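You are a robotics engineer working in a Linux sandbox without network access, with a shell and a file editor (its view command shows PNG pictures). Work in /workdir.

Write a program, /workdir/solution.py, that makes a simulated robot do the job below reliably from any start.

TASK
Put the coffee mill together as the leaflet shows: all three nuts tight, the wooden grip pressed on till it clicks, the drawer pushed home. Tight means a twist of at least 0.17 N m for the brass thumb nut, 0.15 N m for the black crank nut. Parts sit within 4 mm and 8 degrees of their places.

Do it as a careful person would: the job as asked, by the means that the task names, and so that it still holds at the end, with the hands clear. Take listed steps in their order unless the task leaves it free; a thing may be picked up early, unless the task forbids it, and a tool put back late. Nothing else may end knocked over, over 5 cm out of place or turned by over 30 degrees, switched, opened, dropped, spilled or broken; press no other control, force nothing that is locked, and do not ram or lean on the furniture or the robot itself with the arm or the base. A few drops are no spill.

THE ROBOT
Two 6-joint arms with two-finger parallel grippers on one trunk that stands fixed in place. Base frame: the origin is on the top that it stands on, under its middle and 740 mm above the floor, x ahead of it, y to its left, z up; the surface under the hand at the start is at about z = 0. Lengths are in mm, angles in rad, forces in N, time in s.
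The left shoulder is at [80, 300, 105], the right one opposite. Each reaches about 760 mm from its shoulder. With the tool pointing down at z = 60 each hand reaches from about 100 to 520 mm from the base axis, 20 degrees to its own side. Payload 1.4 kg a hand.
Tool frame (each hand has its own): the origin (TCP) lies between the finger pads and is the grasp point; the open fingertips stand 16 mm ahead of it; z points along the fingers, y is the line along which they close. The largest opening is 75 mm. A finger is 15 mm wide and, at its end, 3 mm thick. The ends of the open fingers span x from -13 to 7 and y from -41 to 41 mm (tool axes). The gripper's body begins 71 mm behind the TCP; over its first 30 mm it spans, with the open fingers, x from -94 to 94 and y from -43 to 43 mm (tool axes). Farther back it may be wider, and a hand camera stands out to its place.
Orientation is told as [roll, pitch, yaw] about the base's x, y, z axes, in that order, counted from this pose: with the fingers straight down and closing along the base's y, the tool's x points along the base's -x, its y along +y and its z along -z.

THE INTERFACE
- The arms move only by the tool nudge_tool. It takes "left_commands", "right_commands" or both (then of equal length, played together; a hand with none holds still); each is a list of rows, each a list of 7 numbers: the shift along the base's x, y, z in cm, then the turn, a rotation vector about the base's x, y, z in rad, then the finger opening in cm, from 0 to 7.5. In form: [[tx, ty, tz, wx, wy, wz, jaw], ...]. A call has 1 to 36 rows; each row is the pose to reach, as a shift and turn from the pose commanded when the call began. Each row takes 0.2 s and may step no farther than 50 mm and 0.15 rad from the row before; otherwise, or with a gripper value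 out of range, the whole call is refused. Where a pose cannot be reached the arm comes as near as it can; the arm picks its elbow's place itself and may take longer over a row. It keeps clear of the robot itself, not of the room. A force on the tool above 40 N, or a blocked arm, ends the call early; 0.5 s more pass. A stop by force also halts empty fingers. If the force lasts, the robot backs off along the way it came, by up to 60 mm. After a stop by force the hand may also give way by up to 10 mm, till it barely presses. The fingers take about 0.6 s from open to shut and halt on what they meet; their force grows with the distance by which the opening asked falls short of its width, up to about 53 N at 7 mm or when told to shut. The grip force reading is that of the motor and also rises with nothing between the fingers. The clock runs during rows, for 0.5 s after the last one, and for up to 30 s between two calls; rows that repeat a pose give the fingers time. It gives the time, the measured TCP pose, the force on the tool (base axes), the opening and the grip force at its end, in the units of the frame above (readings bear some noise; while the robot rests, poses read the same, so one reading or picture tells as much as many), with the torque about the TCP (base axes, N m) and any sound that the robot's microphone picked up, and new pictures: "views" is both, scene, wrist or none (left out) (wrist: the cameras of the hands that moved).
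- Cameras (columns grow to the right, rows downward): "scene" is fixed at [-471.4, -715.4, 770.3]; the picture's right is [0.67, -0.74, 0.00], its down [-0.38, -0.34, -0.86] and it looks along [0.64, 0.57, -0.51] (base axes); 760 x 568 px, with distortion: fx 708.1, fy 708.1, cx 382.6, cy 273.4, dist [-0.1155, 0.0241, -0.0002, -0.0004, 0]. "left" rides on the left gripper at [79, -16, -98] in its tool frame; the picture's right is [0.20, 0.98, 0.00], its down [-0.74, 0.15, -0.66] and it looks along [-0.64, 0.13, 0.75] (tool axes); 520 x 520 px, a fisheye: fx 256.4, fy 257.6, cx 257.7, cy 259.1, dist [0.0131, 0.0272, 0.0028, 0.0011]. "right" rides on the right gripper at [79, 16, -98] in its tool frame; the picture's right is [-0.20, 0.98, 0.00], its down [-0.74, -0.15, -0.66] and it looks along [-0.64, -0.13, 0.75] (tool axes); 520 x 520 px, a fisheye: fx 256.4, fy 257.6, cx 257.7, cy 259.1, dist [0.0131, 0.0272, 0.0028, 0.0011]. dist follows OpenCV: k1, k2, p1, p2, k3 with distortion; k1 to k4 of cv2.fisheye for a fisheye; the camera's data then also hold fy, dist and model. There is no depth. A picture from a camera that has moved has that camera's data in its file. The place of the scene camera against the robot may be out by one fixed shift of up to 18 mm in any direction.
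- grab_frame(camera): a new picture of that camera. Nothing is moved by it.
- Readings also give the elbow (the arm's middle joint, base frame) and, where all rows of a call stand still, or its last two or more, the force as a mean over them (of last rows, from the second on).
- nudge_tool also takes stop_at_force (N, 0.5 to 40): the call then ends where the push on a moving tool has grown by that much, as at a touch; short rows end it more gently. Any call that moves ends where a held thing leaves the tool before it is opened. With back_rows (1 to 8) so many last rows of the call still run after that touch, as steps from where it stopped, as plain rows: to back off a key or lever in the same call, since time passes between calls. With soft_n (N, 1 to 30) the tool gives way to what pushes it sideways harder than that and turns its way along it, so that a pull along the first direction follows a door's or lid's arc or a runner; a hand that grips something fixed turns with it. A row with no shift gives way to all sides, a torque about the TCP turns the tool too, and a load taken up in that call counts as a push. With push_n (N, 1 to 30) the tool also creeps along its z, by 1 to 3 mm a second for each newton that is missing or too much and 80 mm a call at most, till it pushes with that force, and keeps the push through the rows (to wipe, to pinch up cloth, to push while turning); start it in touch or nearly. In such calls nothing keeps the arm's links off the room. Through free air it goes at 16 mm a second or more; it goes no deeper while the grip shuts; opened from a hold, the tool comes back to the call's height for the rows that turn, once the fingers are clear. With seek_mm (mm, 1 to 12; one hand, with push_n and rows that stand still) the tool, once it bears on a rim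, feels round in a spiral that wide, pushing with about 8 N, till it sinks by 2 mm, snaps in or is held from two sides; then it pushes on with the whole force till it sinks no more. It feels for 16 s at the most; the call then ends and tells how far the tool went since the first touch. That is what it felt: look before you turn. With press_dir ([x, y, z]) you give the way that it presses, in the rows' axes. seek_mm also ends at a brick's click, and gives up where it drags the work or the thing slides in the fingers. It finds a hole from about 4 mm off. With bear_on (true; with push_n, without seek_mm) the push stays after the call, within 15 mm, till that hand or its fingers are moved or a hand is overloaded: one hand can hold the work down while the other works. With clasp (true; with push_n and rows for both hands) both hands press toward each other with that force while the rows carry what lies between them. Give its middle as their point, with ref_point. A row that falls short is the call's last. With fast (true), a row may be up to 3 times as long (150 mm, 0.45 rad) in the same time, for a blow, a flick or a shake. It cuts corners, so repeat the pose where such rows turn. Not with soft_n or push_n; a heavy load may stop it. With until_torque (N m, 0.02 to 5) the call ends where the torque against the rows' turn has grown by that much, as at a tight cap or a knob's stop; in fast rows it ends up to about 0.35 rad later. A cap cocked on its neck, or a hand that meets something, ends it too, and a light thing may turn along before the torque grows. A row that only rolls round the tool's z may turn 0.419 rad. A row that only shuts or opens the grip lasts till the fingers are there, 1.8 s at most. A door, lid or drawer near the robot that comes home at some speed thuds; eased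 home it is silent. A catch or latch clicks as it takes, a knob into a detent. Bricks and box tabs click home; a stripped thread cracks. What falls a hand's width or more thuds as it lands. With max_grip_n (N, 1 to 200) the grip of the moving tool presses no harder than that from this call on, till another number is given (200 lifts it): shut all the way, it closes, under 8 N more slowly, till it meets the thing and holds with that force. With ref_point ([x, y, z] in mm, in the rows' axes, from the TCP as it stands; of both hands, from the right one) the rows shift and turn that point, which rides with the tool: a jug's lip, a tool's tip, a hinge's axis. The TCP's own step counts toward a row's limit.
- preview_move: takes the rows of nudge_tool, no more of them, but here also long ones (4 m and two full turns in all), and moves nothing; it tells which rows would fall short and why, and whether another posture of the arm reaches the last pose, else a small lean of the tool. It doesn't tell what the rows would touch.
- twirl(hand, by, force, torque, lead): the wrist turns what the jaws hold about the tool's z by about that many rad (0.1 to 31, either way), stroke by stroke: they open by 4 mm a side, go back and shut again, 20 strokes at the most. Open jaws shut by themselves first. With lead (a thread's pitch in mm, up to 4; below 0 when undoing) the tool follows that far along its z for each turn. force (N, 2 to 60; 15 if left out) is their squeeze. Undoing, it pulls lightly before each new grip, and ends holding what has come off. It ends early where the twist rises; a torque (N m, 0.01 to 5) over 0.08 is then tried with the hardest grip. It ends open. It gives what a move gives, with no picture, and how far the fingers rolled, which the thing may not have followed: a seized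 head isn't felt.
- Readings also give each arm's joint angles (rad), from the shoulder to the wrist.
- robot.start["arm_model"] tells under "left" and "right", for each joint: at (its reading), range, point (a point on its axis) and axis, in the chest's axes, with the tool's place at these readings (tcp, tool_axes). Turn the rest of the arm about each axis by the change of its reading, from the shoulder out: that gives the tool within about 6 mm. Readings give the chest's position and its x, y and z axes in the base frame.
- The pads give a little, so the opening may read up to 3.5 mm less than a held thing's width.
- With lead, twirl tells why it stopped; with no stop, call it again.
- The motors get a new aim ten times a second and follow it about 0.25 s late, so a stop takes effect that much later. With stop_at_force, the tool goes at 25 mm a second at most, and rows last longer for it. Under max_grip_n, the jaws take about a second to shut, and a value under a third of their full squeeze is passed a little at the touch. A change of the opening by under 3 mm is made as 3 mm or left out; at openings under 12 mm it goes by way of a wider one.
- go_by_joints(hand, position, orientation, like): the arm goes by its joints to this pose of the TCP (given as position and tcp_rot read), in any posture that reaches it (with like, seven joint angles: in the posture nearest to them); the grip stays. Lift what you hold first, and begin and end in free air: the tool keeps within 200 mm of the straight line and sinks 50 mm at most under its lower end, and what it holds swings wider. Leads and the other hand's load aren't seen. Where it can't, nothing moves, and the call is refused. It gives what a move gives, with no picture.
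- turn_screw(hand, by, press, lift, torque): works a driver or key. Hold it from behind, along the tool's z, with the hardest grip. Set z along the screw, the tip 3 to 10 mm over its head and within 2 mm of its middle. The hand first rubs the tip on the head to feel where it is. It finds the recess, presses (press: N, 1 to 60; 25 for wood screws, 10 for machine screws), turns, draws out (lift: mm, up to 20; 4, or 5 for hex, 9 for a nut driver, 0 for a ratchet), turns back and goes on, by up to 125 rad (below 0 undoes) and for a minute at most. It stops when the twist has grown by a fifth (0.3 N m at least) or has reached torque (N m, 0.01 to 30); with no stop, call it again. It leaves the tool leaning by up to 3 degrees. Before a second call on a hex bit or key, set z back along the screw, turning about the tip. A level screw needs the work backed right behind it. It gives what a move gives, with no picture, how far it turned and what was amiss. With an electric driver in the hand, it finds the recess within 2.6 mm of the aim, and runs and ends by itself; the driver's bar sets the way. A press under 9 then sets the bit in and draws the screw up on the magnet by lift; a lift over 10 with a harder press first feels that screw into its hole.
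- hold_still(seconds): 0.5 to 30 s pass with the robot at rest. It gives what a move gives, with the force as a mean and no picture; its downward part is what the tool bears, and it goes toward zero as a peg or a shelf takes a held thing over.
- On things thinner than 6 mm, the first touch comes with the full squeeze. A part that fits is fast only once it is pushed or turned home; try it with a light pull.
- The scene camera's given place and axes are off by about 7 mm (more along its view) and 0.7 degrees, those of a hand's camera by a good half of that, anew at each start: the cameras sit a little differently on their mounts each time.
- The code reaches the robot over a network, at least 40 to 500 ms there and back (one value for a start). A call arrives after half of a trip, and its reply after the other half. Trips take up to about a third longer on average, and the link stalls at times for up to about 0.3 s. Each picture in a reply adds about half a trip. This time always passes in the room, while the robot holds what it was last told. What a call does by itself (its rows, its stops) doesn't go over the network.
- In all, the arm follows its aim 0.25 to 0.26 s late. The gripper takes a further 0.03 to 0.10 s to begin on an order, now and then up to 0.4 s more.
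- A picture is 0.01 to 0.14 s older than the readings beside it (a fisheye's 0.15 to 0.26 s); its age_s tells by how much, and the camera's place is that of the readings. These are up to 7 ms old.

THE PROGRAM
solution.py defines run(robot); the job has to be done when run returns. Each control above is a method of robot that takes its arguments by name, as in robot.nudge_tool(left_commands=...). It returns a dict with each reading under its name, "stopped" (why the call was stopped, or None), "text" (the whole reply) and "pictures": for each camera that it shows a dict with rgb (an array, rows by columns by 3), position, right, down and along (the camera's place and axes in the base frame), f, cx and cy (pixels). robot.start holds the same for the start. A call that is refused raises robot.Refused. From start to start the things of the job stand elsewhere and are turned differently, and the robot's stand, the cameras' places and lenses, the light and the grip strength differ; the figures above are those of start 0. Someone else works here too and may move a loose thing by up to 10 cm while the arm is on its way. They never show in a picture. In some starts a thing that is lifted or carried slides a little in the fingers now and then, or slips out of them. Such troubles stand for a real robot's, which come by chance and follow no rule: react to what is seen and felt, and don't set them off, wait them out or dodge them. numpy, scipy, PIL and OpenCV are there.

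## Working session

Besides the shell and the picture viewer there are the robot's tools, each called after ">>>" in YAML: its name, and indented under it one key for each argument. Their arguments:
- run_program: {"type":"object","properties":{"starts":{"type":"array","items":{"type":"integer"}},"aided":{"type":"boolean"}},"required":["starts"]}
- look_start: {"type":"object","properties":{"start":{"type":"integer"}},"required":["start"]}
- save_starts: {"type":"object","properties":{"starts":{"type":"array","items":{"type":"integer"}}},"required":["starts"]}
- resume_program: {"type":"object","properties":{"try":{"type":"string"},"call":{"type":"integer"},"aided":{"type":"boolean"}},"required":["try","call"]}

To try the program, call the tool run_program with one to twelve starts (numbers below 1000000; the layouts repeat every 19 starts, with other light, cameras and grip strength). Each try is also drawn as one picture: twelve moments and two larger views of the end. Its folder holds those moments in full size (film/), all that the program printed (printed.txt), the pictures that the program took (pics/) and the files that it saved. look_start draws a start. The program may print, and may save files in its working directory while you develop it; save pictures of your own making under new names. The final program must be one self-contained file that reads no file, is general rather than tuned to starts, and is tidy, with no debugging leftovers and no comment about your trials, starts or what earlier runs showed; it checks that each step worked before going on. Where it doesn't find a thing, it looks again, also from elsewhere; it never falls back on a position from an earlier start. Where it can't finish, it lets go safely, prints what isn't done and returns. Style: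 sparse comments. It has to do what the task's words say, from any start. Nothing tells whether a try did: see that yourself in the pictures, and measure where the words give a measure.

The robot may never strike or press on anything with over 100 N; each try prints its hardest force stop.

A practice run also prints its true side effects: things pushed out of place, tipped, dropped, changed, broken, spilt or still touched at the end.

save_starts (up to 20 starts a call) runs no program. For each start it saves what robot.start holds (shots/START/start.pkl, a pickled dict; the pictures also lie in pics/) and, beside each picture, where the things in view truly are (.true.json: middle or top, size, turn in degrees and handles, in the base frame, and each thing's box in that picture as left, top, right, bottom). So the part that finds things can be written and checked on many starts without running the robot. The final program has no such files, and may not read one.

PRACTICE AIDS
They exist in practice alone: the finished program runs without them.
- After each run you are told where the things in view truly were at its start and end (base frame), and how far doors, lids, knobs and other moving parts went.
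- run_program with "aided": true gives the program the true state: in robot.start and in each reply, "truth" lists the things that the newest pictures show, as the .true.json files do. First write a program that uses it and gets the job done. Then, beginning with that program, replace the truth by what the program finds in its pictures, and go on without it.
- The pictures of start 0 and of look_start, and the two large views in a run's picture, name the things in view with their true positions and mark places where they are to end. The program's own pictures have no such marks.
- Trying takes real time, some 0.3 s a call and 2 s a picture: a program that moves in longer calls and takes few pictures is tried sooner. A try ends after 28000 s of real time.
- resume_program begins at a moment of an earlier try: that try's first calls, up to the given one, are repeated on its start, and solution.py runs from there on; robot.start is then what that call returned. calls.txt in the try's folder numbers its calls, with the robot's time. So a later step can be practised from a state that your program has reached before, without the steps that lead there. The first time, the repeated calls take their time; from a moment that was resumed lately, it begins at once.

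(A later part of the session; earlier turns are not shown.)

```bash
cd /workdir/dev; cat job.py
```

```text
PITCH = 1.0
MILL_GYRATION = 60.0
LET_GO_EARLY = ('bush', 'washer', 'grip', 'drawer')
HOLD_FAST = ('nut', 'cap', 'grip')
SEATED = vec(0.7, 0.7, 4, 0.05, 0.05, 0.05)
ASIDE = np.array([np.zeros(3)] * 3 + [rz(2.4 * k)[:, 0] * (0.6 + 0.11 * k) for k in range(15)])
DRAWER_ASIDE = [(0, 0.8), (0, -0.6), (0, 2), (1.6, 0.5), (-1.6, 0.5), (0, -2), (3, 0), (-3, 0)]


class Job(Handler):
    watched = False
    clicked = False
    doubts = 0
    again = 0

    def park(self, arm):
        self.watched = False
        super().park(arm)

    def seat(self, name):
        T = pose(p=UP * SEATS[kind(name)].height)
        if name == 'grip':
            return self.world.things['crank'] @ shifted(T, (CRANK_ARM, 0, 0))
        if name == 'drawer':
            T = shifted(T, (0, -58.2, 0))
        if name == 'hopper':
            T = T @ pose(rz(np.pi / 4))
        if kind(name) == 'nut':
            T = shifted(T, STUDS[int(name[3]) - 1])
        return self.world.things['body'] @ T

    def axes(self, name):
        """Two directions across a part's way onto its seat, and the one in which its height is counted."""
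        return self.world.things['body'][:3, :3] @ rx(np.pi / 2) if name == 'drawer' else np.eye(3)

    def play(self, name):
        return {name: np.kron(np.eye(2), self.axes(name)) * SEATED}

    def offset(self, arm):
        """Where the held part is, counted from its seat."""
        return (arm.part[:3, 3] - self.seat(arm.held)[:3, 3]) @ self.axes(arm.held)

    def height(self, arm):
        return self.offset(arm)[2]

    def has_way(self, name, way):
        others = Obstacles(self.scene(name, 'body')[1:])
        return all(others.clearance(carry(shifted(self.seat(name), way * share), load_balls(name))) > 0 for share in (0.5, 0.75, 1))

    def planner(self, name, turns=(0,), extra=lambda arm, T, grasp, obstacles: 0):
        """A function that plans the carry of a part from a start to its seat."""
        sort, (_, way, _, short) = kind(name), SEATS[kind(name)]
        lowest, out = short * (name in LET_GO_EARLY), self.axes(name)[:, 2]

        def plan(start, arms=self.arms, choices=grasps(sort)):
            obstacles = Obstacles(self.scene(name))
            goals = [shifted(self.seat(name) @ pose(rz(turn)), out * lowest) for turn in turns]
            if name == 'drawer' and not self.has_way(name, out * (way + 12)):
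                return None

            def cost(arm, T, grasp):
                place = place_cost(arm, T, grasp.width, obstacles, out * (way + 14 - lowest))
                return place and total([place, extra(arm, T, grasp, obstacles)])

            return plan_carry(arms, sort, start, choices, lambda g: [T for goal in goals for T in spun(sort, goal, g.pose)], cost, obstacles)

        return plan

    def bring(self, name, **choice):
        """Fetches a part to just above its seat. Returns the arm, and the hand's pose for each height above it."""
        _, way, _, short = SEATS[kind(name)]
        lowest, out = short * (name in LET_GO_EARLY), self.axes(name)[:, 2]
        plan = self.fetch(name, self.planner(name, **choice))
        arm, spin = plan.arm, pose(rz(heading_of(inv(self.seat(name)) @ plan.place @ inv(plan.grasp.pose))))

        def aim(height):
            level = pose(arm.anchor[:3, :3], arm.anchor[:3, :3] @ arm.grasp[:3, :3].T @ arm.grasp[:3, 3])
            return shifted(self.seat(name) @ spin @ (arm.grasp if LOOKS[kind(name)][2] else level), out * height)

        score = self.go_to_mill(arm, shifted(aim(way + 14), 25 * UP * (name == 'drawer')))
        point = self.seat(name)[:3, 3] + UP * (25 if name == 'drawer' else way + 6)
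        self.watched = name != 'washer' and self.watch(arm, [arm.tool, aim(way / 2), aim(lowest)], point)
        if self.watched:
            self.cross_check(arm)
        self.check_hold(arm, score)
        return arm, aim

    def check_hold(self, arm, score):
        """Gives up a hold, twice in a step at most, if the part is not seen to sit in the fingers as it should."""
        if (score[arm.held] or 1) < 0.28 and self.doubts < 2:
            score = self.observe(arm, False, True).score
            if (score[arm.held] or 1) < 0.28:
                self.doubts += 1
                raise Trouble(f'the {LABELS[kind(arm.held)]} sits badly in the fingers')

    def measure(self, arm, search=False, check=False):
        anchor = arm.anchor
        score = self.observe(arm, False, search).score
        if self.watched and (check or arm.anchor is not anchor):
            self.cross_check(arm)
        self.check_hold(arm, score)
        #D note('   at', self.offset(arm), np.degrees(tilt_of(arm.part)), arm.get('contact_force'), [t[:4] for t in truth(self, TRUE[kind(arm.held)]) if t[0][2] > 60 or arm.held == 'drawer'])
        return self.offset(arm)

    def sink(self, arm, gate, floor):
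        """Lowers the held part for as long as it follows, in short steps near the gate."""
        height = self.height(arm)
        while height > floor + 1:
            step = min(height - floor, 3.5 if height > gate - 4.5 else 12)
            stop = arm.slide(shifted(arm.tool, -step * UP), 2, push=TOUCH, stop_at_force=13)
            before, height = height, self.height(arm)
            #D note('   sink', before, height, stop and 'STOP')
            if stop or before - height < 0.36 * step:
                break

    def pass_gate(self, arm, aim, gate):
        """Lowers the held part past a height at which it may be held up, trying again a little to the side if it is."""
        sort, off, bias, entered = kind(arm.held), self.offset(arm), np.zeros(3), False
        _, way, gates, end = SEATS[sort]
        last, thread, blocked = gate == gates[-1], sort in ('nut', 'cap'), 0
        floor = end - 0.7 if last else gate - 5.5
        proof = (gate - end) / 2 if gate - end < 5 else min(0.62 * (gate - end), 4.5 if last else 3.2)
        lean = np.zeros(3) if last else self.world.things['spindle'][:3, 2] * [1, 1, 0]
        centre = lean * (gate + 66) * (1 if np.linalg.norm(lean) > 0.03 else 0.3)
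        unsure = unit((arm.part[:3, 3] - apply(arm.tool, arm.mount[:3, 3])) * [1, 1, 0]) * (not self.watched)
        for misses, aside in enumerate(centre + ASIDE + np.outer(ASIDE @ unsure, unsure)):
            through = gate - max(proof - 0.15 * misses * (end == 0), 1.2)
            astray = gate == gates[0] and np.hypot(*(off - aside)[:2]) > 9.5
            if off[2] < through and (np.hypot(*off[:2]) < (6 if sort in LET_GO_EARLY else 3.5) if last else not astray):
                return
            if astray and off[2] < way:
                arm.line(shifted(arm.tool, (way + 8 - off[2]) * UP), 5)
                arm.line(shifted(aim(way + 8), aside), 5, look=True)
                off = self.measure(arm, True, True)
            if off[2] > gate + 11:
                arm.slide(shifted(aim(gate + 5), aside), 4, look=True, push=TOUCH, stop_at_force=13)
                off = self.measure(arm)
                if off[2] > gate + 11:
                    arm.line(shifted(arm.tool, 4 * UP), 4, look=True)
                    off, blocked = self.measure(arm, True, True), blocked + 1
                    if blocked > 4:
                        break
                    continue
            entered = through <= off[2] < gate - 1.3 and not entered
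            if entered:
                aside, via, goal = centre, [], max(off[2] - 3.5, floor)
            else:
                high, goal = max(off[2], gate + 3), gate - 2.5 - min(0.3 * misses, SHAPES[sort].radius / 20, 2)
                via = [shifted(arm.tool, (high - off[2]) * UP), *(shifted(aim(height), aside - bias) for height in (high, gate + 2))]
            arm.slide(shifted(aim(goal), aside - bias), 2, via, push=TOUCH, stop_at_force=13)
            #D note('   push on' if entered else '   peck', gate, (aside - bias)[:2], self.offset(arm), arm.reply['stopped'] and 'STOP')
            if self.height(arm) < (off[2] - 1.2 if entered else gate - 0.5):
                self.sink(arm, gate, floor)
            off = self.offset(arm)
            if last or off[2] >= through:
                off = self.measure(arm, off[2] >= through, thread or misses % 3 == 2)
                #D off[2] < through or note('   HELD UP')
            error = (off - aside) * [1, 1, 0]
            bias = np.clip(bias + 0.5 * error * (np.linalg.norm(error) > 2), -2.5, 2.5)
        raise Trouble(f'the {LABELS[sort]} does not go down')

    def insert(self, arm, aim):
        for gate in SEATS[kind(arm.held)].gates:
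            self.pass_gate(arm, aim, gate)

    def mark(self, name, T, height=0.0):
        """Notes that a part sits at a height above its seat, turned like T."""
        seat = self.seat(name)
        self.world.mark_fitted(name, shifted(seat @ pose(rz(heading_of(inv(seat) @ T))), self.axes(name)[:, 2] * height))

    def let_go(self, arm, height=0.0):
        name, T = arm.held, arm.part
        arm.release(4)
        self.leave(arm, name, T, height)

    def leave(self, arm, name, T, height=0.0):
        """Lifts the open hand off a part, and checks that the part sits at that height."""
        self.mark(name, T, height)
        arm.line(shifted(arm.tool, UP * 30), 7, look=True)
        if not self.is_on(name, height, self.observe(arm, False, **self.play(name))):
            raise Trouble(f'the {LABELS[kind(name)]} does not sit in its place')

    def is_on(self, name, height=0.0, sight=None):
        """Whether a part that was let go on its seat is seen there, from one side or another.

        If not, it counts as loose, unless it may hold so fast that the mill would come up with it."""
        world, views, near = self.world, [], self.nearest(self.seat(name)[:3, 3])
        if name not in world.fitted:
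            return False
        for arm in (near, near, self.other(near)):
            sight = sight or self.look_at(arm, middle(name, world.things[name]), views, **self.play(name))
            T = world.things[name]
            off = change(self.seat(name), T)[:3] @ self.axes(name) - height * UP
            #D note('check', name, sight.score[name], off, np.degrees(tilt_of(T)), [t[:4] for t in truth(self, TRUE[kind(name)]) if t[0][2] > 60 or name == 'drawer'])
            self.mark(name, T, height)
            seen = (sight.score[name] or 0) > 0.28 and (name != 'washer' or colour_fit(name, [sight.view], T) > 0.15)
            if seen and np.hypot(*off[:2]) < 3 and -height - 3.5 < off[2] < 3.5 and tilt_of(T) < 0.13:
                return True
            views.append(sight.view)
            sight = None
        guesses = [shifted(world.things[name], (up - height) * UP) for up in range(0, SEATS[kind(name)].way + 3, 3)]
        merit, T = best_guess(views, kind(name), guesses, [1.5, 1.5, 1.5, 0.06, 0.06, 0.06])
        if kind(name) not in HOLD_FAST or merit < 3 or not self.is_down(name, T, 1.5):
            del world.fitted[name]
            if merit > 5:
                world.things[name] = T
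                world.perched.add(name)
        return False

    def is_loose(self, name, height=0.0):
        return not self.is_on(name, height) and name not in self.world.fitted

    def is_down(self, name, T, depth):
        """Whether a part at T has gone that deep onto its seat."""
        *aside, height = change(self.seat(name), T)[:3] @ self.axes(name)
        return np.hypot(*aside) < 8 and height < SEATS[kind(name)].gates[0] - depth

    def find_spindle(self):
        """Looks from two sides, or from more if it hardly shows, how the spindle leans."""
        seat, views = self.world.things['spindle'], []
        top, near = apply(seat, (0, 0, 80)), self.nearest(seat[:3, 3])

        def alike(eye):
            return sum(8 * (unit((eye - top)[:2]) @ unit((view.C[:3, 3] - top)[:2])) ** 2 for view in views[-1:])

        leans = (0.045,) if 'hopper' in self.world.fitted else (0.05, 0.1)
        guesses = [seat] + [seat @ pose(rot(rz(way * np.pi / 5)[:, 0] * lean)) for lean in leans for way in range(10)]
        for _ in range(2):
            for arm in (near, self.other(near)):
                views.append(self.look_at(arm, top, views, alike).view)
            merit, T = best_guess(views, 'spindle', guesses, [0.4, 0.4, 0.5, 0.02, 0.02, 0.3])
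            if merit > 0.6:
                break
        self.world.mark_fitted('spindle', T)
        #D note('spindle top', self.world.things['spindle'][:2, 2] * 110, [t[:4] for t in truth(self, 'burr spindle') + truth(self, 'mill body')]); show(views[-1], {'spindle': self.world.things['spindle']}, 'find')

    def put_on(self, name):
        if self.is_loose(name):
            if name in ('hopper', 'bush'):
                self.mark('spindle', self.world.things['spindle'])
                if name == 'hopper' or self.again:
                    self.find_spindle()
            arm, aim = self.bring(name)
            self.insert(arm, aim)
            if name == 'bush':
                self.mark('spindle', self.world.things['spindle'])
            self.let_go(arm)

    def start_nut(self, name):
        """Sets a nut on its thread and gives it a first turn."""
        short = SEATS[kind(name)].short

        def stroke(arm, T, grasp, obstacles):
            angle = abs(grasp.tilt) <= 50 and span(arm, shifted(T, short * UP), self.seat(name)[:3, 3], grasp.width, obstacles, -2.4)
            return 5 / angle if angle > 0.95 else None

        arm, aim = self.bring(name, extra=stroke)
        self.insert(arm, aim)
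        self.use(arm)
        centre = self.seat(name)[:3, 3]
        angle = span(arm, aim(short), centre, arm.gap, self.obstacles(arm), -2.4)
        arm.swing(centre, -angle, 0.5, push=-2 * UP, until_torque=0.2)
        #D note('   first stroke', angle, arm.reply['stopped'], arm.part[:3, 3] - centre, arm.get('contact_force'))
        self.let_go(arm, short)

    def tighten(self, name, torque, plan):
        """Screws a nut down stroke by stroke, till two firm strokes in a row have met the torque.

        A light hold may slip unfelt round a nut that is down, so from there on every third stroke is firm."""
        arm, width, stroke, world = plan.arm, plan.grasp.width, plan.cost, self.world
        hold = inv(self.seat(name)) @ plan.place
        arm.jaw = opened(width)
        self.go_to_mill(arm, shifted(plan.place, 35 * UP), **{name: SEATED})
        height = np.clip(world.things[name][2, 3] - self.seat(name)[2, 3], 0, 7)
        arm.line(shifted(self.seat(name) @ hold, (height + 10) * UP), look=True)
        self.observe(arm, False, **{name: SEATED * 0.5})
        centre, start, firm, met = self.seat(name)[:3, 3], self.seat(name) @ hold, False, 0

        def pull():
            across = unit(arm.tool[:3, 1] * [1, 1, 0])
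            return across * (across @ ((arm.tool @ inv(plan.grasp.pose))[:3, 3] - centre))

        #D note('tighten', name, arm.side, stroke, plan.grasp.tilt, height)
        arm.line(shifted(start, height * UP), 4)
        for count in range(int(56 / stroke) + 8):
            arm.settle(shifted(start, height * UP), 2.0, 1)
< truncated lines 287-432 >
...pan(arm, T, centre, width, obstacles, angle)
            self.use(arm).jaw = width + 20
            self.go_to_mill(arm, shifted(T, 40 * UP))
            arm.line(world.things['crank'] @ hold, 5)
            arm.set_jaw(0, 12)
            start = arm.tool
            arm.swing(self.seat('crank')[:3, 3], turn, step=0.07, stop_at_force=20)
            world.turn_crank(heading_of(arm.tool @ inv(start)))
            arm.set_jaw(width + 14)
            arm.line(shifted(arm.tool, 40 * UP), 7, look=True)
            self.observe(arm, False)
        raise Trouble('the crank could not be turned')

    def point_crank(self):
        self.find_crank()
        self.turn_crank(heading_of(self.world.things['body']))

    def press_on_grip(self):
        """Drops the grip onto the crank's pin, takes it from above and presses till it clicks."""
        self.find_crank()
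        if self.is_loose('grip', 1):
            self.clicked = False
            arm, aim = self.bring('grip')
            self.insert(arm, aim)
            self.let_go(arm, 2)
            #D checkpoint(self, 'gripon')
        if self.clicked:
            return
        seat, obstacles = self.seat('grip'), Obstacles(self.scene('grip'))

        def cost(option):
            arm, grasp, T = option
            place = place_cost(arm, T, opened(grasp.width), obstacles, 45 * UP)
            return place and place + 10 * np.sum(give(arm.side, arm.solve(T), -100 * UP) ** 2)

        _, best = cheapest([(arm, grasp, T) for arm in self.arms for grasp in grasps('grip', range(5, 45, 5), (4,))
                            for T in spun('grip', seat, grasp.pose)], cost)
        if best is None:
            self.point_crank()
            raise Trouble('no hand can press the grip')
        arm, grasp, T = best
        self.use(arm).jaw = opened(grasp.width)
        self.go_to_mill(arm, shifted(T, 45 * UP))
        arm.line(shifted(self.seat('grip') @ inv(seat) @ T, 3 * UP), 5)
        arm.sounds.clear()
        arm.set_jaw(0, 60)
        start = arm.q
        for force in (6, 11, 15, 18, 22, 26, 30):
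            arm.follow([start] * 3, push=-force * UP)
            #D note('press', force, change(arm.real(start), arm.tool), arm.get('contact_force'), arm.sounds[-1], arm.gap)
            if any('snap' in sound or 'click' in sound for sound in arm.sounds):
                self.clicked = True
                arm.release(7)
                return self.leave(arm, 'grip', seat)
        raise Trouble('the grip did not click')

    def start_drawer(self):
        """Rests the drawer's back on the ledge of the opening, and slides it half way in."""
        _, gate, _, short = SEATS['drawer']
        arm, aim = self.bring('drawer')

        def at(out, aside, up):
            return shifted(aim(out), self.axes('drawer') @ vec(aside, up, 0))

        for aside, up in DRAWER_ASIDE:
            for out, hover in ((9, 6), (6, 3), (4.5, 1.5), (3.5, 0.8), (3, 0.4), (2.5, 0)):
                arm.line(at(gate + out, aside, up + hover), 4, look=True)
                self.measure(arm, check=out == 4.5)
                back = apply(inv(self.seat('drawer')) @ arm.part, (0, gate, 0))
                #D note('   back', back)
                if hover < 2 and abs(back[0] - aside) < 0.7:
                    break
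            for out in (gate - 11, gate - 27, short):
                arm.slide(at(out, aside * (out > gate - 12), up), 3, look=True, push=TOUCH, stop_at_force=13)
                if self.measure(arm)[2] > out + 8:
                    #D note('   HELD UP')
                    break
            if self.height(arm) < short + 14:
                self.mark('drawer', arm.part, self.height(arm))
                arm.release(4)
                return arm.line(shifted(arm.tool, UP * 35), 7)
            arm.line(shifted(arm.tool, self.axes('drawer')[:, 2] * (gate + 6 - self.height(arm))), 4)
        raise Trouble('the drawer does not go into its opening')

    def find_drawer(self):
        """Looks how far the drawer stands out of the mill. If it is not seen there time and again, it counts as loose."""
        world, views, mill = self.world, [], self.world.things['body']
        point = apply(mill, (0, -80, 35))
        near = self.nearest(point)
        for arm in (near, self.other(near), near):
            views.append(self.look_at(arm, point, views, lambda eye: 12 * abs(facing(mill, eye) - 0.45)).view)
            seat, out = self.seat('drawer'), self.axes('drawer')[:, 2]
            merit, T = best_guess(views[-1:], 'drawer', [shifted(seat, out * far) for far in range(0, 80, 4)], [1.5, 1.5, 1.5, 0.04, 0.04, 0.02])
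            #D note('   drawer', merit, change(seat, T)[:3] @ self.axes('drawer'), [t[:4] for t in truth(self, 'drawer') + truth(self, 'body')]); show(views[-1], {'body': world.things['body'], 'drawer': T}, 'find')
            if merit > 1.5:
                if change(seat, T)[:3] @ out < 10:
                    guesses = [shifted(seat, out * far) for far in range(0, 10, 3)]
                    knob = best_guess(views[-1:], 'knob', guesses, np.r_[1 + np.abs(out), 0.01, 0.01, 0.01])
                    #D note('   knob', knob[0], change(seat, knob[1])[:3] @ self.axes('drawer'))
                    T = knob[1] if knob[0] > 1 else T
                far = max(change(seat, T)[:3] @ out, 0)
                self.mark('drawer', T, far)
                return far
        self.doubts += 1
        if self.doubts > 2:
            del world.fitted['drawer']
        raise Trouble('the drawer was not seen in the mill')

    def plan_push(self, points, out, way, obstacles, pushed):
        """The best hand, and its pose with the fingertips on one of the points of an upright face at the end of a push."""
        balls, pushed = hand_balls(0) - [2.5, 0, 12, 0], Obstacles(placed(pushed, pose(p=-2 * out)))

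        def touching(R, point):
            P = balls[:, :3] @ R.T
            depth = (balls[:, 3] - P @ out)[P[:, 2] < 26 + balls[:, 3] / 2].max()
            return pose(R, point - R @ vec(2.5, 0, 12) + out * depth)

        def cost(option):
            arm, T = option
            if margin(arm.solve(T)) > 0 and pushed.clearance(carry(T, hand_balls(0))) > 0:
                stages = (0 * way, way / 2, way + 14 * out, way + 14 * out + 35 * UP)
                return total([2 + 2 * T[:3, 2] @ out, *(strain(arm, shifted(T, by), [0], obstacles, 3) for by in stages)])

        frames = [rz(np.arctan2(out[1], out[0]) + yaw) @ ry(-tilt) @ rx(lean) @ DOWN for yaw in np.arange(24) * np.pi / 12
                  for tilt in (0, 0.3, 0.5, 0.7, 0.9) for lean in np.linspace(-0.6, 0.6, 7)]
        poses = [touching(R, point) for R in frames for point in points if R[:, 2] @ out < 0.1]
        return cheapest([(arm, T) for arm in self.arms for T in poses], cost)[1]

    def push(self, arm, T, out, way, forces):
        """Comes down before a face that stands some way out, and pushes it till the hand is at T. Returns the share left."""
        #D note('push', arm.side, np.degrees(np.arccos(-T[2, 2])), T[:3, 2] @ out, way)
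        self.use(arm).jaw = 0
        self.go_to_mill(arm, shifted(T, way + 14 * out + 35 * UP))
        arm.line(shifted(T, way + 14 * out), 7)
        for force in forces:
            arm.slide(T, 3, push=-force * out, stop_at_force=force + 13)
            left = change(T, arm.tool)[:3] @ out
            #D note('   pushed', force, change(T, arm.tool), arm.get('contact_force'), arm.sounds[-1], arm.reply['stopped'])
            if left < 2:
                break
        arm.line(shifted(arm.tool, 12 * out), 5)
        arm.line(shifted(arm.tool, 35 * UP))
        return np.clip(left / max(way @ out, 1), 0, 1)

    def push_drawer(self, far, force):
        """Pushes the drawer in with shut fingertips beside its knob, part of the way first if no hand has room for more."""
        out = self.axes('drawer')[:, 2]
        for left in (0, far / 2):
            goal, way = shifted(self.seat('drawer'), left * out), (far - left) * out
            best = self.plan_push(apply(goal, [(x, -6, 23) for x in (-25, 25)]), out, way, Obstacles(self.scene('drawer')),
                                  placed(BULK['drawer'] + [block(-13, 13, -27, -7, 9, 35)], goal))
            if best:
                return self.mark('drawer', goal, left + (far - left) * self.push(*best, out, way, [force]))
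        raise Trouble("no hand can reach the drawer's front")

    def drawer_has_room(self, T, slack):
        """Whether the drawer could be brought to the mill if that stood at T, or a little off it."""
        world, mill = self.world, self.world.things['body']

        def works(way):
            world.put_mill(T @ pose(p=slack * vec(*way, 0)))
            found = self.planner('drawer')(None)
            world.put_mill(mill)
            return found

        return all(map(works, ((0, -1), (1, 0), (-1, 0), (0, 0))))

    def make_room(self):
        """Pushes the mill a little way, or round a little, so that the drawer has a way into it. Returns whether it did."""
        world, mill = self.world, self.world.things['body']
        fixed, obstacles = Obstacles(world.fixed()[1:]), Obstacles(self.scene('body'))
        for far, slack in ((14, 4), (21, 4), (29, 4), (38, 4), (12, 0), (20, 0), (28, 0), (38, 0)):
            for face in (mill @ pose(rz(k * np.pi / 2)) for k in range(4)):
                for aside in (0, -42, 42)[int(face[:3, 1] @ mill[:3, 1] > 0.5):]:
                    share = far / (MILL_GYRATION ** 2 + aside ** 2)
                    step = np.r_[face[:3, 1] * share * MILL_GYRATION ** 2, 0, 0, share * aside]
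                    T = moved(mill, step)
                    goal, (off, angle) = T @ inv(mill) @ face, apart(T, world.home)
                    if off > 40 or angle > 0.4 or fixed.clearance(carry(T, load_balls('body'))) < 2:
                        continue
                    first, last = (apply(U, (aside, -57.2, 32)) for U in (face, goal))
                    best = self.drawer_has_room(moved(mill, 0.85 * step), slack) and self.plan_push(
                        [last], -goal[:3, 1], first - last, obstacles, placed(BULK['body'], T))
                    if best:
                        #D note('make room', far, aside, step)
                        left = self.push(*best, -goal[:3, 1], first - last, range(6, 22, 2))
                        world.put_mill(moved(mill, step * (1 - left)))
                        self.back_off(best[0])
                        self.locate_mill(0.45)
                        return True
        return False

    def close_drawer(self):
        if 'drawer' not in self.world.fitted:
            for slack in (2.5, 2, 1):
                if self.drawer_has_room(self.world.things['body'], slack) or not self.make_room():
                    break
            self.start_drawer()
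            #D checkpoint(self, 'drawerin')
        far = self.find_drawer()
        for force in (3.5, 4.5, 5.5, 6.5):
            self.push_drawer(far, force)
            before, far = far, self.find_drawer()
            if far < 1.5 or far < 5.5 and before - far < 1 and force > 5:
                return
        raise Trouble('the drawer does not go home')

    def back_off(self, arm):
        """Takes the hand, and what it holds, straight out of where it was working."""
        if arm.held:
            far, axes = SEATS[kind(arm.held)].way + 14 - self.height(arm), self.axes(arm.held)
            if 0 < far < 125 and np.hypot(*(change(self.seat(arm.held), arm.part)[:3] @ axes)[:2]) < 15:
                arm.slide(shifted(arm.tool, far * axes[:, 2]), 5, stop_at_force=20)
        elif arm.jaw < 1:
            arm.release(7)
        obstacles = self.obstacles(arm)
        if arm.clearance(arm.q, obstacles) < 12:
            ways = [arm.solve(shifted(backed(arm.tool, back), up * UP)) for back, up in ((0, 35), (20, 20), (35, 0), (0, 15))]
            ways = [q for q in ways if margin(q) > 0]
            if ways:
                arm.slide(arm.real(max(ways, key=lambda q: min(arm.clearance(q, obstacles), 12))), 6, stop_at_force=20)

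    def withdraw(self):
        """Leaves both hands empty and out of the way."""
        for arm in self.arms:
            try:
                self.back_off(arm)
            except Trouble:
                pass
            for name, T in arm.lost.items():
                if self.is_down(name, T, 3):
                    self.mark(name, T, change(self.seat(name), T)[:3] @ self.axes(name)[:, 2] * (name == 'drawer'))
                else:
                    self.world.things[name] = shifted(T, (self.world.support(T[:3, 3]) - T[2, 3]) * UP)
            arm.lost.clear()
        for arm in self.arms:
            if arm.held:
                self.lay_aside(arm)
        for arm in self.arms:
            self.park(arm)

    def attempt(self, *steps, tries=8):
        """Runs a step, starting it afresh after a trouble. Returns the last trouble if it never works."""
        self.doubts = 0
        for again in range(tries):
            self.again = again
            for arm in self.arms * (again % 4 == 0):
                arm.barred, arm.caution = [], 0
            try:
                if again:
                    self.withdraw()
                    if self.world:
                        self.locate_mill()
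                return steps[0](*steps[1:]) and None
            except Exception as error:
                trouble = error
                #D if not isinstance(error, Trouble) or len(_troubles) > 6: raise
                #D note('TROUBLE', error if isinstance(error, Trouble) else traceback.format_exc()); checkpoint(self, 'trouble'); _troubles.append('%d %s' % (_calls[0], str(error)[:60]))
        return trouble


def run(robot):
    job = Job(robot)
    #D job = resumed(job)
    steps = [('finding the parts', job.survey),
             *((LABELS[name], job.put_on, name) for name in ('ring', 'spindle', 'hopper')),
             ('first thumb nut', job.screw_on_nut, 'nut1'), ('second thumb nut', job.screw_on_nut, 'nut2'),
             *((LABELS[name], job.put_on, name) for name in ('bush', 'cover')),
             ('crank', job.put_on_crank), ('washer', job.put_on, 'washer'), ('crank nut', job.screw_on_cap),
             ('wooden grip', job.press_on_grip), ('turning the crank aside', job.point_crank), ('drawer', job.close_drawer),
             ('pointing the crank', job.point_crank)]
    for k, (label, *step) in enumerate(steps):
        #D if k < getattr(job, 'step', 0): continue
        #D job.step = k; note('=====', k, label); checkpoint(job, 'step%d' % k)
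        trouble = job.attempt(*step)
        if trouble and k < len(steps) - 4:
            print(f'Stopped because {trouble}. Not done:', ', '.join(step[0] for step in steps[k:]))
            break
        if trouble:
            print(f'Not done, because {trouble}:', label)
    try:
        job.withdraw()
    except Trouble as trouble:
        print('The hands could not be cleared away:', trouble)
```

```bash
cd /workdir/dev; cat arm.py; cat solids.py
```

```text
class Trouble(Exception):
    """A step did not go as planned."""


def finger_balls():
    z = vec(16, 11, -12, -54, -71)
    far, inner, outer = vec(-7.5, -7.5, -29, -66, -94), vec(0, 0, 1, 3.5, 4), vec(3, 3.5, 7.5, 25, 25)
    balls = [(x, y, h, 8) for x, h in ((-90.5, -57.5), (-77, -59.5)) for y in (10, 19)]
    for h in (14.3, 9.5, 4, -2, -9, -17, -26, -36, -47, -59, -68):
        x0, y0, y1 = (np.interp(-h, -z, a) for a in (far, inner, outer))
        r = (y1 - y0) / 2
        for x in np.linspace(x0 + r, 7 - r * 0.8, int((7 - x0) / (r + 4)) + 1):
            balls.append((x, y0 + r, h, r))
    return np.array(balls)


FINGER_BALLS = finger_balls()
PALM_BALLS = np.array([(x, y, -84, 16) for x in (-72, -44, -14, -4) for y in (-48, -24, 0, 24, 48)]
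                      + [(-44, 0, z, 35) for z in (-110, -140, -170)] + [(-80, 0, -112, 24)])
BASES = [block(22, 98, y - 102, y + 102, 0, 62) for y in (-300, 300)]
OUT_OF_REACH = 'out of reach'
JOINT_PLAY = vec(2, 3, 3, 9, 8, 10) / 1000
JOINT_STIFFNESS = vec(200, 200, 220, 11, 10, 10)
CALIBRATION_SPREAD = np.r_[0.01, 0.01, [0.045] * 4, 14, 4, 7, [0.008] * 3, 0.003, 0.007, 0.01, 0.015, [1.0] * 3, [0.005] * 3]


def carry(T, balls):
    return np.c_[apply(T, balls[:, :3]), balls[:, 3]]


def hand_balls(gap, palm=PALM_BALLS):
    one = FINGER_BALLS + [0, gap / 2, 0, 0]
    return np.vstack([one, one * [1, -1, 1, 1], palm])


def skeleton(side, q):
    """Points on the joints' axes and the axes, from the base out."""
    A, foot = rz(q[0]), shoulder(side)
    hub = foot + 20 * A[:, 0]
    elbow = hub + A @ ry(q[1]) @ vec(0, 0, 264)
    pitch = elbow + A @ ry(q[1] + q[2]) @ vec(-60, 0, 245)
    B = A @ ry(q[1] + q[2] + q[3])
    return np.array([foot, hub, elbow, pitch, pitch + 74 * B[:, 2]]), np.array([UP, A[:, 1], A[:, 1], A[:, 1], B[:, 0]])


def weight_torques(side, q):
    points, axes = skeleton(side, q)
    masses = vec(1.3, 1.0, 0.45, 1.1)
    middles = np.vstack([(points[1:4] + points[2:5]) / 2, apply(forward(side, q), (-38, 0, -120))])
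    moments = np.cumsum((masses[:, None] * middles)[::-1], 0)[::-1] - np.cumsum(masses[::-1])[::-1, None] * points[1:]
    return 9.81e-3 * (moments[:, 0] * axes[1:, 1] - moments[:, 1] * axes[1:, 0])


def give(side, q, force):
    """How far the commands must lead the soft joints for the tool to push with a force."""
    points, axes = skeleton(side, q)
    T = forward(side, q)
    arms = T[:3, 3] - np.vstack([points, points[4]])
    return np.cross(np.vstack([axes, T[:3, 2]]), arms) @ force / 1000 / JOINT_STIFFNESS


def real_pose(side, q, theta, torques=None):
    """Where the tool really is at these readings: joint offsets, base error, sag and tool error."""
    q = q + theta[:6]
    q[1:5] += theta[12:16] * (weight_torques(side, q - theta[:6]) if torques is None else torques)
    return moved(forward(side, q) @ pose(rot(theta[19:22]), theta[16:19]), theta[6:12], shoulder(side))


def apart(A, B):
    return np.linalg.norm(A[:3, 3] - B[:3, 3]), np.linalg.norm(rotvec(A[:3, :3] @ B[:3, :3].T))


def shifted(T, d):
    return pose(T[:3, :3], T[:3, 3] + d)


def change(A, B):
    return np.r_[B[:3, 3] - A[:3, 3], rotvec(B[:3, :3] @ A[:3, :3].T)]


class Arm:
    """One arm. All moves are made as changes from where the tool is read to be."""

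    def __init__(self, robot, side, readings):
        self.robot, self.side, self.readings = robot, side, readings
        self.theta = np.zeros(len(CALIBRATION_SPREAD))
        pictures = readings['pictures']
        #D pictures = pictures if side in pictures else {side: dict(right=(1, 0, 0), down=(0, 1, 0), along=(0, 0, 1), position=(0, 0, 0))}
        self.mount = inv(read_pose(readings, side)) @ camera_pose(pictures[side])
        self.table = vec(-0.2, -0.165, 4.83)
        self.drift, self.lead, self.order, self.jaw = np.eye(4), np.zeros(6), None, 75.0
        self.held, self.grasp, self.anchor, self.width = None, np.eye(4), np.eye(4), 0.0
        self.reply, self.seen, self.fresh, self.sounds, self.lost = readings, None, False, [], {}
        self.neighbours, self.barred, self.caution = Obstacles(BASES), [], 0
        eye = vec(79, 16 if side == 'right' else -16, -98)
        self.palm = np.vstack([PALM_BALLS, [(*(eye + [4, 0, -8]), 24), (45, eye[1] * 0.7, -120, 12), (15, eye[1] * 0.4, -125, 12)]])

    def get(self, name):
        return self.readings[f'{self.side}_{name}']

    @property
    def q(self):
        q = inverse(self.side, read_pose(self.readings, self.side))
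        return read_joints(self.readings, self.side) if q is None else q

    @property
    def base(self):
        return moved(np.eye(4), self.theta[6:12], shoulder(self.side))

    @property
    def tool(self):
        return self.real(self.q)

    @property
    def part(self):
        return self.tool @ inv(self.grasp)

    @property
    def gap(self):
        return self.get('finger_gap')

    def real(self, q):
        return self.drift @ real_pose(self.side, q, self.theta)

    def solve(self, T):
        """Joint readings at which the tool really is at T, or None."""
        th = self.theta
        q = inverse(self.side, inv(self.drift @ self.base) @ T @ inv(pose(rot(th[19:22]), th[16:19])))
        if q is None:
            return None
        q = q - th[:6]
        q[1:5] -= th[12:16] * weight_torques(self.side, q)
        return q

    def reach(self, T):
        """Like solve, but at the end of a joint's range the tool leans instead."""
        q, low, high = self.solve(T), Q_LOW + 0.015, Q_HIGH - 0.015
        if margin(q) > 0.015:
            return q
        found = least_squares(lambda q: change(self.real(q), T) * np.repeat([1, 12], 3), np.clip(self.q, low, high), bounds=(low, high))
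        if np.linalg.norm(found.fun) > 4:
            raise Trouble(f'the {self.side} arm cannot reach there')
        return found.x

    def link_balls(self, q):
        p, axes = skeleton(self.side, q)
        forearm = p[2] + np.linspace((-60, 0, 45), (-60, 0, 245), 6) @ (rz(q[0]) @ ry(q[1] + q[2])).T
        return np.c_[np.vstack([p[2], forearm, p[4] - np.outer((0, 48, 70), axes[4])]), [52, 40, 38, 36, 36, 38, 42, 42, 41, 39]]

    def body_clearance(self, q, balls, obstacles):
        """How far the links keep from the obstacles, and balls that ride with the hand from the robot itself."""
        p, hand = skeleton(self.side, q)[0], carry(forward(self.side, q), balls)
        spine = np.vstack([np.linspace(p[0] - [0, 0, 90], p[0], 4), np.linspace(p[1], p[2], 8)[:-2]])
        own = np.linalg.norm(hand[:, None, :3] - spine, axis=2) - hand[:, 3:] - np.r_[[44] * 5, [34] * 5]
        links = self.link_balls(q)
        return min(own.min(), self.neighbours.clearance(hand, 25), obstacles.clearance(links), self.neighbours.clearance(links, 25))

    def clearance(self, q, obstacles):
        balls = hand_balls(self.gap if self.held else self.jaw, self.palm)
        if self.held:
            load = carry(inv(self.grasp), load_balls(kind(self.held)))
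            slide = -self.real(q)[2, :3] * SHAPES[kind(self.held)].radius / 5
            balls = np.vstack([balls, load, load[::3] + [*slide, 0]])
        return min(obstacles.clearance(carry(self.real(q), balls)), self.body_clearance(q, balls, obstacles))

    def bulk(self, q, gap):
        """The arm as an obstacle for the other one."""
        p, hand = skeleton(self.side, q)[0], carry(self.real(q), hand_balls(gap, self.palm)) + [0, 0, 0, 6]
        balls = np.vstack([np.c_[np.linspace(p[1], p[2], 6), [44] * 6], self.link_balls(q), hand])
        return [post(r, z - r, z + r, x, y) for x, y, z, r in balls] + [post(55, 0, 150, *p[0, :2])]

    def play(self, changes, look=False, **options):
        """Runs changes of the commanded pose as rows. Returns why it stopped early, or None."""
        before, self.fresh = np.zeros(6), False
        for first in range(0, len(changes), 36):
            rows = [[*map(float, (x[:3] - before[:3]) / 10), *map(float, rotvec(rot(x[3:]) @ rot(-before[3:]))), float(self.jaw / 10)]
                    for x in changes[first:first + 36]]
            views = 'wrist' if look and first + 36 >= len(changes) else 'none'
            reply = self.robot.nudge_tool(**{self.side + '_commands': rows}, views=views, **options)
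            self.readings.update(reply)
            self.reply = reply
            self.sounds.append(reply.get('heard') or '')
            if self.held and self.gap < self.width * 0.6:
                name, self.lost[self.held], self.held = self.held, self.part, None
                raise Trouble(f'the {LABELS[kind(name)]} slipped out of the fingers')
            if any(words in reply['text'] for words in ("robot's body", 'leant on', 'was blocked')):
                self.barred.append(self.q)
            if reply['stopped'] or any('out of reach' in key for key in reply):
                return reply['stopped'] or OUT_OF_REACH
            before = changes[first + len(rows) - 1]
        self.fresh = look
        return None

    def follow(self, path, look=False, push=None, **options):
        """Runs through joint readings, taking up each joint's play where it turns round.

        A path that ends in touch comes with the force to push with."""
        q = self.q
        lead = self.lead if self.order is None else self.order - q
        #D q0 = q
        orders = [q + lead]
        for goal in [step for a, b in zip([q, *path], path) for step in self.between(a, b, 38, 0.12)]:
            lead, q = np.clip(lead + 8 * (goal - q), -JOINT_PLAY, JOINT_PLAY), goal
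            orders.append(q + lead + (0 if push is None else give(self.side, q, push)))
        start = forward(self.side, orders[0])
        changes = [change(start, forward(self.side, q)) for a, b in zip(orders, orders[1:]) for q in self.between(a, b, 47, 0.145)]
        self.order = None
        stop = self.play(changes + changes[-1:] * look, look, **options)
        #D _moves.append((_calls[0], self.side, np.array([q0, *path]), np.array(orders), self.q, self.lead, push, stop, options, self.held))
        self.lead = np.zeros(6) if stop else np.clip(orders[-1] - self.q, -JOINT_PLAY, JOINT_PLAY)
        self.order = None if stop or push is None else orders[-1]
        return stop

    def trace(self, poses, **options):
        return self.follow([self.reach(T) for T in poses], **options)

    def slide(self, T, stride=10.0, via=(), **options):
        """Moves in straight lines to T. Returns why it stopped early, or None."""
        poses = []
        for start, end in zip([self.tool, *via], [*via, T]):
            x = change(start, end)
            n = int(max(np.linalg.norm(x[:3]) / stride, np.linalg.norm(x[3:]) * 120 / min(stride, 14))) + 1
            poses += [moved(start, x * k / n) for k in range(1, n + 1)]
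        return self.trace(poses, **options)

    def line(self, T, stride=10.0, look=False):
        stop = self.slide(T, stride, look=look, stop_at_force=22)
        if stop and (stop != OUT_OF_REACH or apart(self.tool, T)[0] > 6):
            raise self.bump(f'the {self.side} hand was stopped: {stop}')

    def bump(self, words):
        """Makes the next plans keep away from this posture, and leave more room round the hand."""
        self.barred.append(self.q)
        self.caution = min(self.caution + 3, 6)
        return Trouble(words)

    def settle(self, T, near=0.8, tries=3):
        for _ in range(tries):
            far, angle = apart(self.tool, T)
            if far > near or angle > 0.03:
                self.line(T)

    def swing(self, centre, angle, sink=0.0, step=0.11, **options):
        """Turns the hand about the upright through a point."""
        start, n = self.tool, int(abs(angle) / step) + 1
        return self.trace([moved(start, vec(0, 0, -sink, 0, 0, angle) * k / n, centre) for k in range(1, n + 1)], **options)

    def stay(self, look=False, **options):
        return self.play([np.zeros(6)] * 2, look, **options)

    def hold(self, name, grasp):
        self.held, self.grasp, self.anchor, self.width = name, grasp, grasp, self.gap

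    def bear(self, force, **options):
        """Builds up a push on what the tool touches, or takes it off."""
        return self.follow([self.q] * 2, push=force, **options)

    def release(self, room):
        if self.order is not None and (np.abs(self.order - self.q) > 1.5 * JOINT_PLAY).any():
            self.bear(None)
        self.held = None
        self.set_jaw(min(self.gap + 2 * room, 75))

    def set_jaw(self, opening, force=None, look=False):
        if opening == 0 and self.order is None:
            self.order = self.q + self.lead
        self.jaw = opening
        self.stay(look, **({'max_grip_n': force} if force else {}))

    def between(self, q0, q1, stride=35.0, swing=0.115):
        n = 1
        while True:
            path = np.linspace(q0, q1, n + 1)
            poses = [forward(self.side, q) for q in path]
            worst = max(max(d / stride, a / swing) for d, a in map(apart, poses, poses[1:]))
            if worst <= 1:
                return list(path[1:])
            n = max(n + 1, int(n * worst))

    def route(self, goal, obstacles, room=14.0):
        """Joint waypoints to the goal that keep clear, or None."""
        start = self.q
        ends = [min(room, self.clearance(q, obstacles) - 1.5) for q in (start, goal)]
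        places, least = [self.real(q)[:3, 3] for q in (start, goal)], min(margin(start), margin(goal), 0) - 0.02

        def free(a, b):
            n = int(np.abs(b - a) @ [22, 22, 18, 14, 12, 8]) + 2
            for u in sorted(np.linspace(0, 1, n), key=lambda u: abs(u - 0.5)):
                q = a + (b - a) * u
                p = forward(self.side, q)[:3, 3]
                need = min(room, *(e + max(np.linalg.norm(p - c) - 25, 0) / 6 for e, c in zip(ends, places)))
                if margin(q) < least or self.clearance(q, obstacles) < need:
                    return False
            return True

        def raised(q, up):
            T = shifted(self.real(q), UP * up)
            for tilt in np.arange(0, 0.9, 0.1):
                high = self.solve(pose(rot(-tilt * rz(q[0])[:, 1]) @ T[:3, :3], T[:3, 3]))
                if margin(high) > 0:
                    return high
            return q

        if free(start, goal):
            return [goal]
        for up0, up1 in ((40, 40), (90, 40), (40, 90), (90, 90), (150, 60), (60, 150), (150, 150), (220, 220)):
            a, b = raised(start, up0), raised(goal, up1)
            if free(start, a) and free(b, goal) and free(a, b):
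                return [a, b, goal]
        random = np.random.default_rng(0)
        trees = [[[start]], [[goal]]]
        for k in range(300):
            mine, other = trees[k % 2], trees[1 - k % 2]
            base = mine[random.integers(len(mine))]
            q = raised(base[-1], random.uniform(0, 90)) + random.normal(size=6) * random.choice([0.03, 0.1, 0.3])
            if margin(q) > 0 and free(base[-1], q):
                mine.append(base + [q])
                near = min(other, key=lambda branch: np.abs(branch[-1] - q).sum())
                if free(q, near[-1]):
                    way = mine[-1] + near[::-1]
                    return (way if k % 2 == 0 else way[::-1])[1:]
        return None

    def travel(self, goal, obstacles, look=False):
        way = self.route(goal, obstacles) if margin(goal) > -0.04 else None
        if way is None:
            raise Trouble(f'there is no free way for the {self.side} arm')
        path = [self.q]
        for q in way:
            path += self.between(path[-1], q)
        stop = self.follow(path[1:-1] + self.between(path[-2], goal, 12, 0.06), look)
        if stop and (stop != OUT_OF_REACH or np.abs(self.q - goal).max() > 0.04):
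            self.barred.append(goal)
            raise Trouble(f'the {self.side} arm was stopped on its way: {stop}')

    def snap(self):
        if not (self.fresh and self.side in self.readings['pictures']):
            self.stay(look=True)
        self.fresh = False
        return self.view()

    def view(self):
        view = View(self.readings['pictures'][self.side], self.tool @ self.mount)
        view.arm, view.q, view.gap = self, self.q, self.gap
        return view

    def prepare(self, view):
        view.C = self.real(view.q) @ self.mount
        view.mask_hand(self.mount, view.gap)
        self.table = view.balance(self.table)
        return view

    def picture(self):
        return self.prepare(self.snap())
class Lathe:
    """Solid of revolution about z; the (r, z) outline runs anticlockwise."""

    def __init__(self, outline, at=(0, 0, 0), R=np.eye(3)):
        self.T = pose(R, at)
        self.Ti = inv(self.T)
        self.a = np.array(outline, float)
        self.d = np.roll(self.a, -1, 0) - self.a
        self.length = np.linalg.norm(self.d, axis=1)
        self.n = np.c_[self.d[:, 1], -self.d[:, 0]] / self.length[:, None]
        self.crease = (self.n * np.roll(self.n, 1, 0)).sum(1) < 0.85
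        self.low = self.a[:, 1].min() - 1
        grid = np.zeros((int((self.a[:, 1].max() - self.low + 2) * 4), int(self.a[:, 0].max() * 4 + 8)), np.uint8)
        cv2.fillPoly(grid, [np.round((self.a - [0, self.low]) * 64).astype(np.int32)], 1, shift=4)
        self.grid = cv2.erode(grid, np.ones((5, 5), np.uint8)) > 0
        ring = np.arange(16) * np.pi / 8
        self.corners = apply(self.T, [(r * np.cos(t), r * np.sin(t), z) for r, z in self.a for t in ring])

    def inside(self, P):
        P = apply(self.Ti, P)
        h, w = self.grid.shape
        i = np.clip((P[..., 2] - self.low) * 4 + 0.5, 0, h - 1).astype(int)
        j = np.minimum(np.hypot(P[..., 0], P[..., 1]) * 4 + 0.5, w - 1).astype(int)
        return self.grid[i, j]

    def edges(self, eye, step):
        """Edge samples seen from the eye: points, tangents, kinds (0 none, 1 crease, 2 contour)."""
        e = apply(self.Ti, eye)
        rho, phi = np.hypot(e[0], e[1]) + 1e-6, np.arctan2(e[1], e[0])
        offset = self.n[:, 1] * (e[2] - self.a[:, 1]) - self.n[:, 0] * self.a[:, 0]
        i, u = spread(np.where(self.a[:, 0] > 0.1, np.maximum(2 * np.pi * self.a[:, 0] / step, 10), 0))
        t = phi + 2 * np.pi * u
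        here = self.n[i, 0] * rho * np.cos(t - phi) + offset[i] > 0
        last = self.n[i - 1, 0] * rho * np.cos(t - phi) + offset[i - 1] > 0
        P = [np.c_[self.a[i, 0] * np.cos(t), self.a[i, 0] * np.sin(t), self.a[i, 1]]]
        D = [np.c_[-np.sin(t), np.cos(t), 0 * t]]
        kind = [np.where(here != last, 2, here & self.crease[i])]
        wall = (np.abs(self.n[:, 0]) > 0.05) & (self.a[:, 0] + self.d[:, 0] / 2 > 0.1)
        i, u = spread(np.where(wall, self.length / step + 0.5, 0))
        c = -offset[i] / (self.n[i, 0] * rho)
        r, z = (self.a[i] + self.d[i] * u[:, None]).T
        dr, dz = (self.d[i] / self.length[i, None]).T
        for sign in (-1, 1):
            t = phi + sign * np.arccos(np.clip(c, -1, 1))
            P.append(np.c_[r * np.cos(t), r * np.sin(t), z])
            D.append(np.c_[dr * np.cos(t), dr * np.sin(t), dz])
            kind.append(2 * ((np.abs(c) < 1) & (self.n[i, 0] > 0)))
        return apply(self.T, np.vstack(P)), np.vstack(D) @ self.T[:3, :3].T, np.concatenate(kind)


class Hull:
    """Convex solid spanned by its corners."""

    def __init__(self, corners):
        self.corners = np.array(corners, float)
        hull = ConvexHull(self.corners)
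        self.planes = np.unique(hull.equations.round(5), axis=0)
        ends, faces = [], []
        for f, around in enumerate(hull.neighbors):
            for k, g in enumerate(around):
                if g > f and hull.equations[f, :3] @ hull.equations[g, :3] < 0.9999:
                    ends.append(sorted(np.delete(hull.simplices[f], k)))
                    faces.append(hull.equations[[f, g]])
        order = sorted(range(len(ends)), key=ends.__getitem__)
        ends, self.faces = self.corners[np.array(ends)[order]], np.array(faces)[order]
        self.a, self.d = ends[:, 0], ends[:, 1] - ends[:, 0]
        self.length = np.linalg.norm(self.d, axis=1)
        self.crease = (self.faces[:, 0, :3] * self.faces[:, 1, :3]).sum(1) < 0.85

    def inside(self, P):
        return (P @ self.planes[:, :3].T + self.planes[:, 3]).max(-1) < -0.35

    def edges(self, eye, step):
        front = self.faces[..., :3] @ eye + self.faces[..., 3] > 0
        kind = np.where(front[:, 0] != front[:, 1], 2, front[:, 0] & self.crease)
        i, u = spread(self.length / step + 0.5)
        kind = np.minimum(kind[i], self.limit[i, (u * 40).astype(int)])
        return self.a[i] + self.d[i] * u[:, None], self.d[i] / self.length[i, None], kind

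    def join(self, shape):
        """Drops edges that run flush into a neighbouring solid."""
        P = self.a[:, None] + self.d[:, None] * ((np.arange(40) + 0.5) / 40)[:, None]
        n, m = 0.7 * self.faces[:, None, 0, :3], 0.7 * self.faces[:, None, 1, :3]
        covered = shape.inside(P + n - m) | shape.inside(P - n + m)
        self.limit = np.where(covered, shape.inside(P + n + m), 2)


def spread(counts):
    counts = counts.astype(int)
    i = np.repeat(np.arange(len(counts)), counts)
    return i, (np.arange(len(i)) - (np.cumsum(counts) - counts)[i] + 0.5) / counts[i]


def box(x0, x1, y0, y1, z0, z1):
    return Hull([(x, y, z) for x in (x0, x1) for y in (y0, y1) for z in (z0, z1)])


def tube(inner, outer, z0, z1, at=(0, 0, 0)):
    return Lathe([(inner, z0), (outer, z0), (outer, z1), (inner, z1)], at)


class Shape:
    def __init__(self, *solids):
        self.solids = solids
        self.corners = np.vstack([s.corners for s in solids])
        self.low, self.high = self.corners.min(0), self.corners.max(0)
        self.middle = (self.low + self.high) / 2
        self.radius = np.linalg.norm(self.corners - self.middle, axis=1).max()
        self.bounds = [(s.corners.min(0) - 0.5, s.corners.max(0) + 0.5) for s in solids]
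        self.steps = [round(np.linalg.norm(high - low) / 45, 1) for low, high in self.bounds]
        for s in solids:
            if isinstance(s, Hull):
                s.join(self)

    def inside(self, P):
        flat = P.reshape(-1, 3)
        hit = np.zeros(len(flat), bool)
        for s, (low, high) in zip(self.solids, self.bounds):
            near = np.flatnonzero((flat[:, 2] > low[2]) & (flat[:, 2] < high[2]))
            near = near[((flat[near] > low) & (flat[near] < high)).all(1)]
            if len(near):
                hit[near] |= s.inside(flat[near])
        return hit.reshape(P.shape[:-1])

    def hides(self, P, eye):
        """Which points are hidden from the eye by this shape (both in its frame)."""
        far = np.linalg.norm(eye - P, axis=1)
        ray = (eye - P) / far[:, None]
        ray[np.abs(ray) < 1e-6] = 1e-6
        a, b = (self.low - P) / ray, (self.high - P) / ray
        t0, t1 = np.maximum(np.minimum(a, b).max(1), 0.7), np.minimum(np.maximum(a, b).min(1), far)
        hidden, k = np.zeros(len(P), bool), np.flatnonzero(t1 > t0)
        if len(k):
            u = np.linspace(0, 1, int(min(14 + (t1 - t0).max() / 2, 60))) ** 1.5
            t = t0[k, None] + (t1 - t0)[k, None] * u
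            hidden[k] = self.inside(P[k, None] + ray[k, None] * t[..., None]).any(1)
        return hidden

    def all_edges(self, eye, step):
        found = [s.edges(eye, max(step, least)) for s, least in zip(self.solids, self.steps)]
        return [np.concatenate(a) for a in zip(*found)]

    def edges(self, eye, step):
        P, D, kind = self.all_edges(eye, step)
        k = np.flatnonzero(kind)
        k = k[~self.hides(P[k], eye)]
        return P[k], D[k], kind[k], k
```

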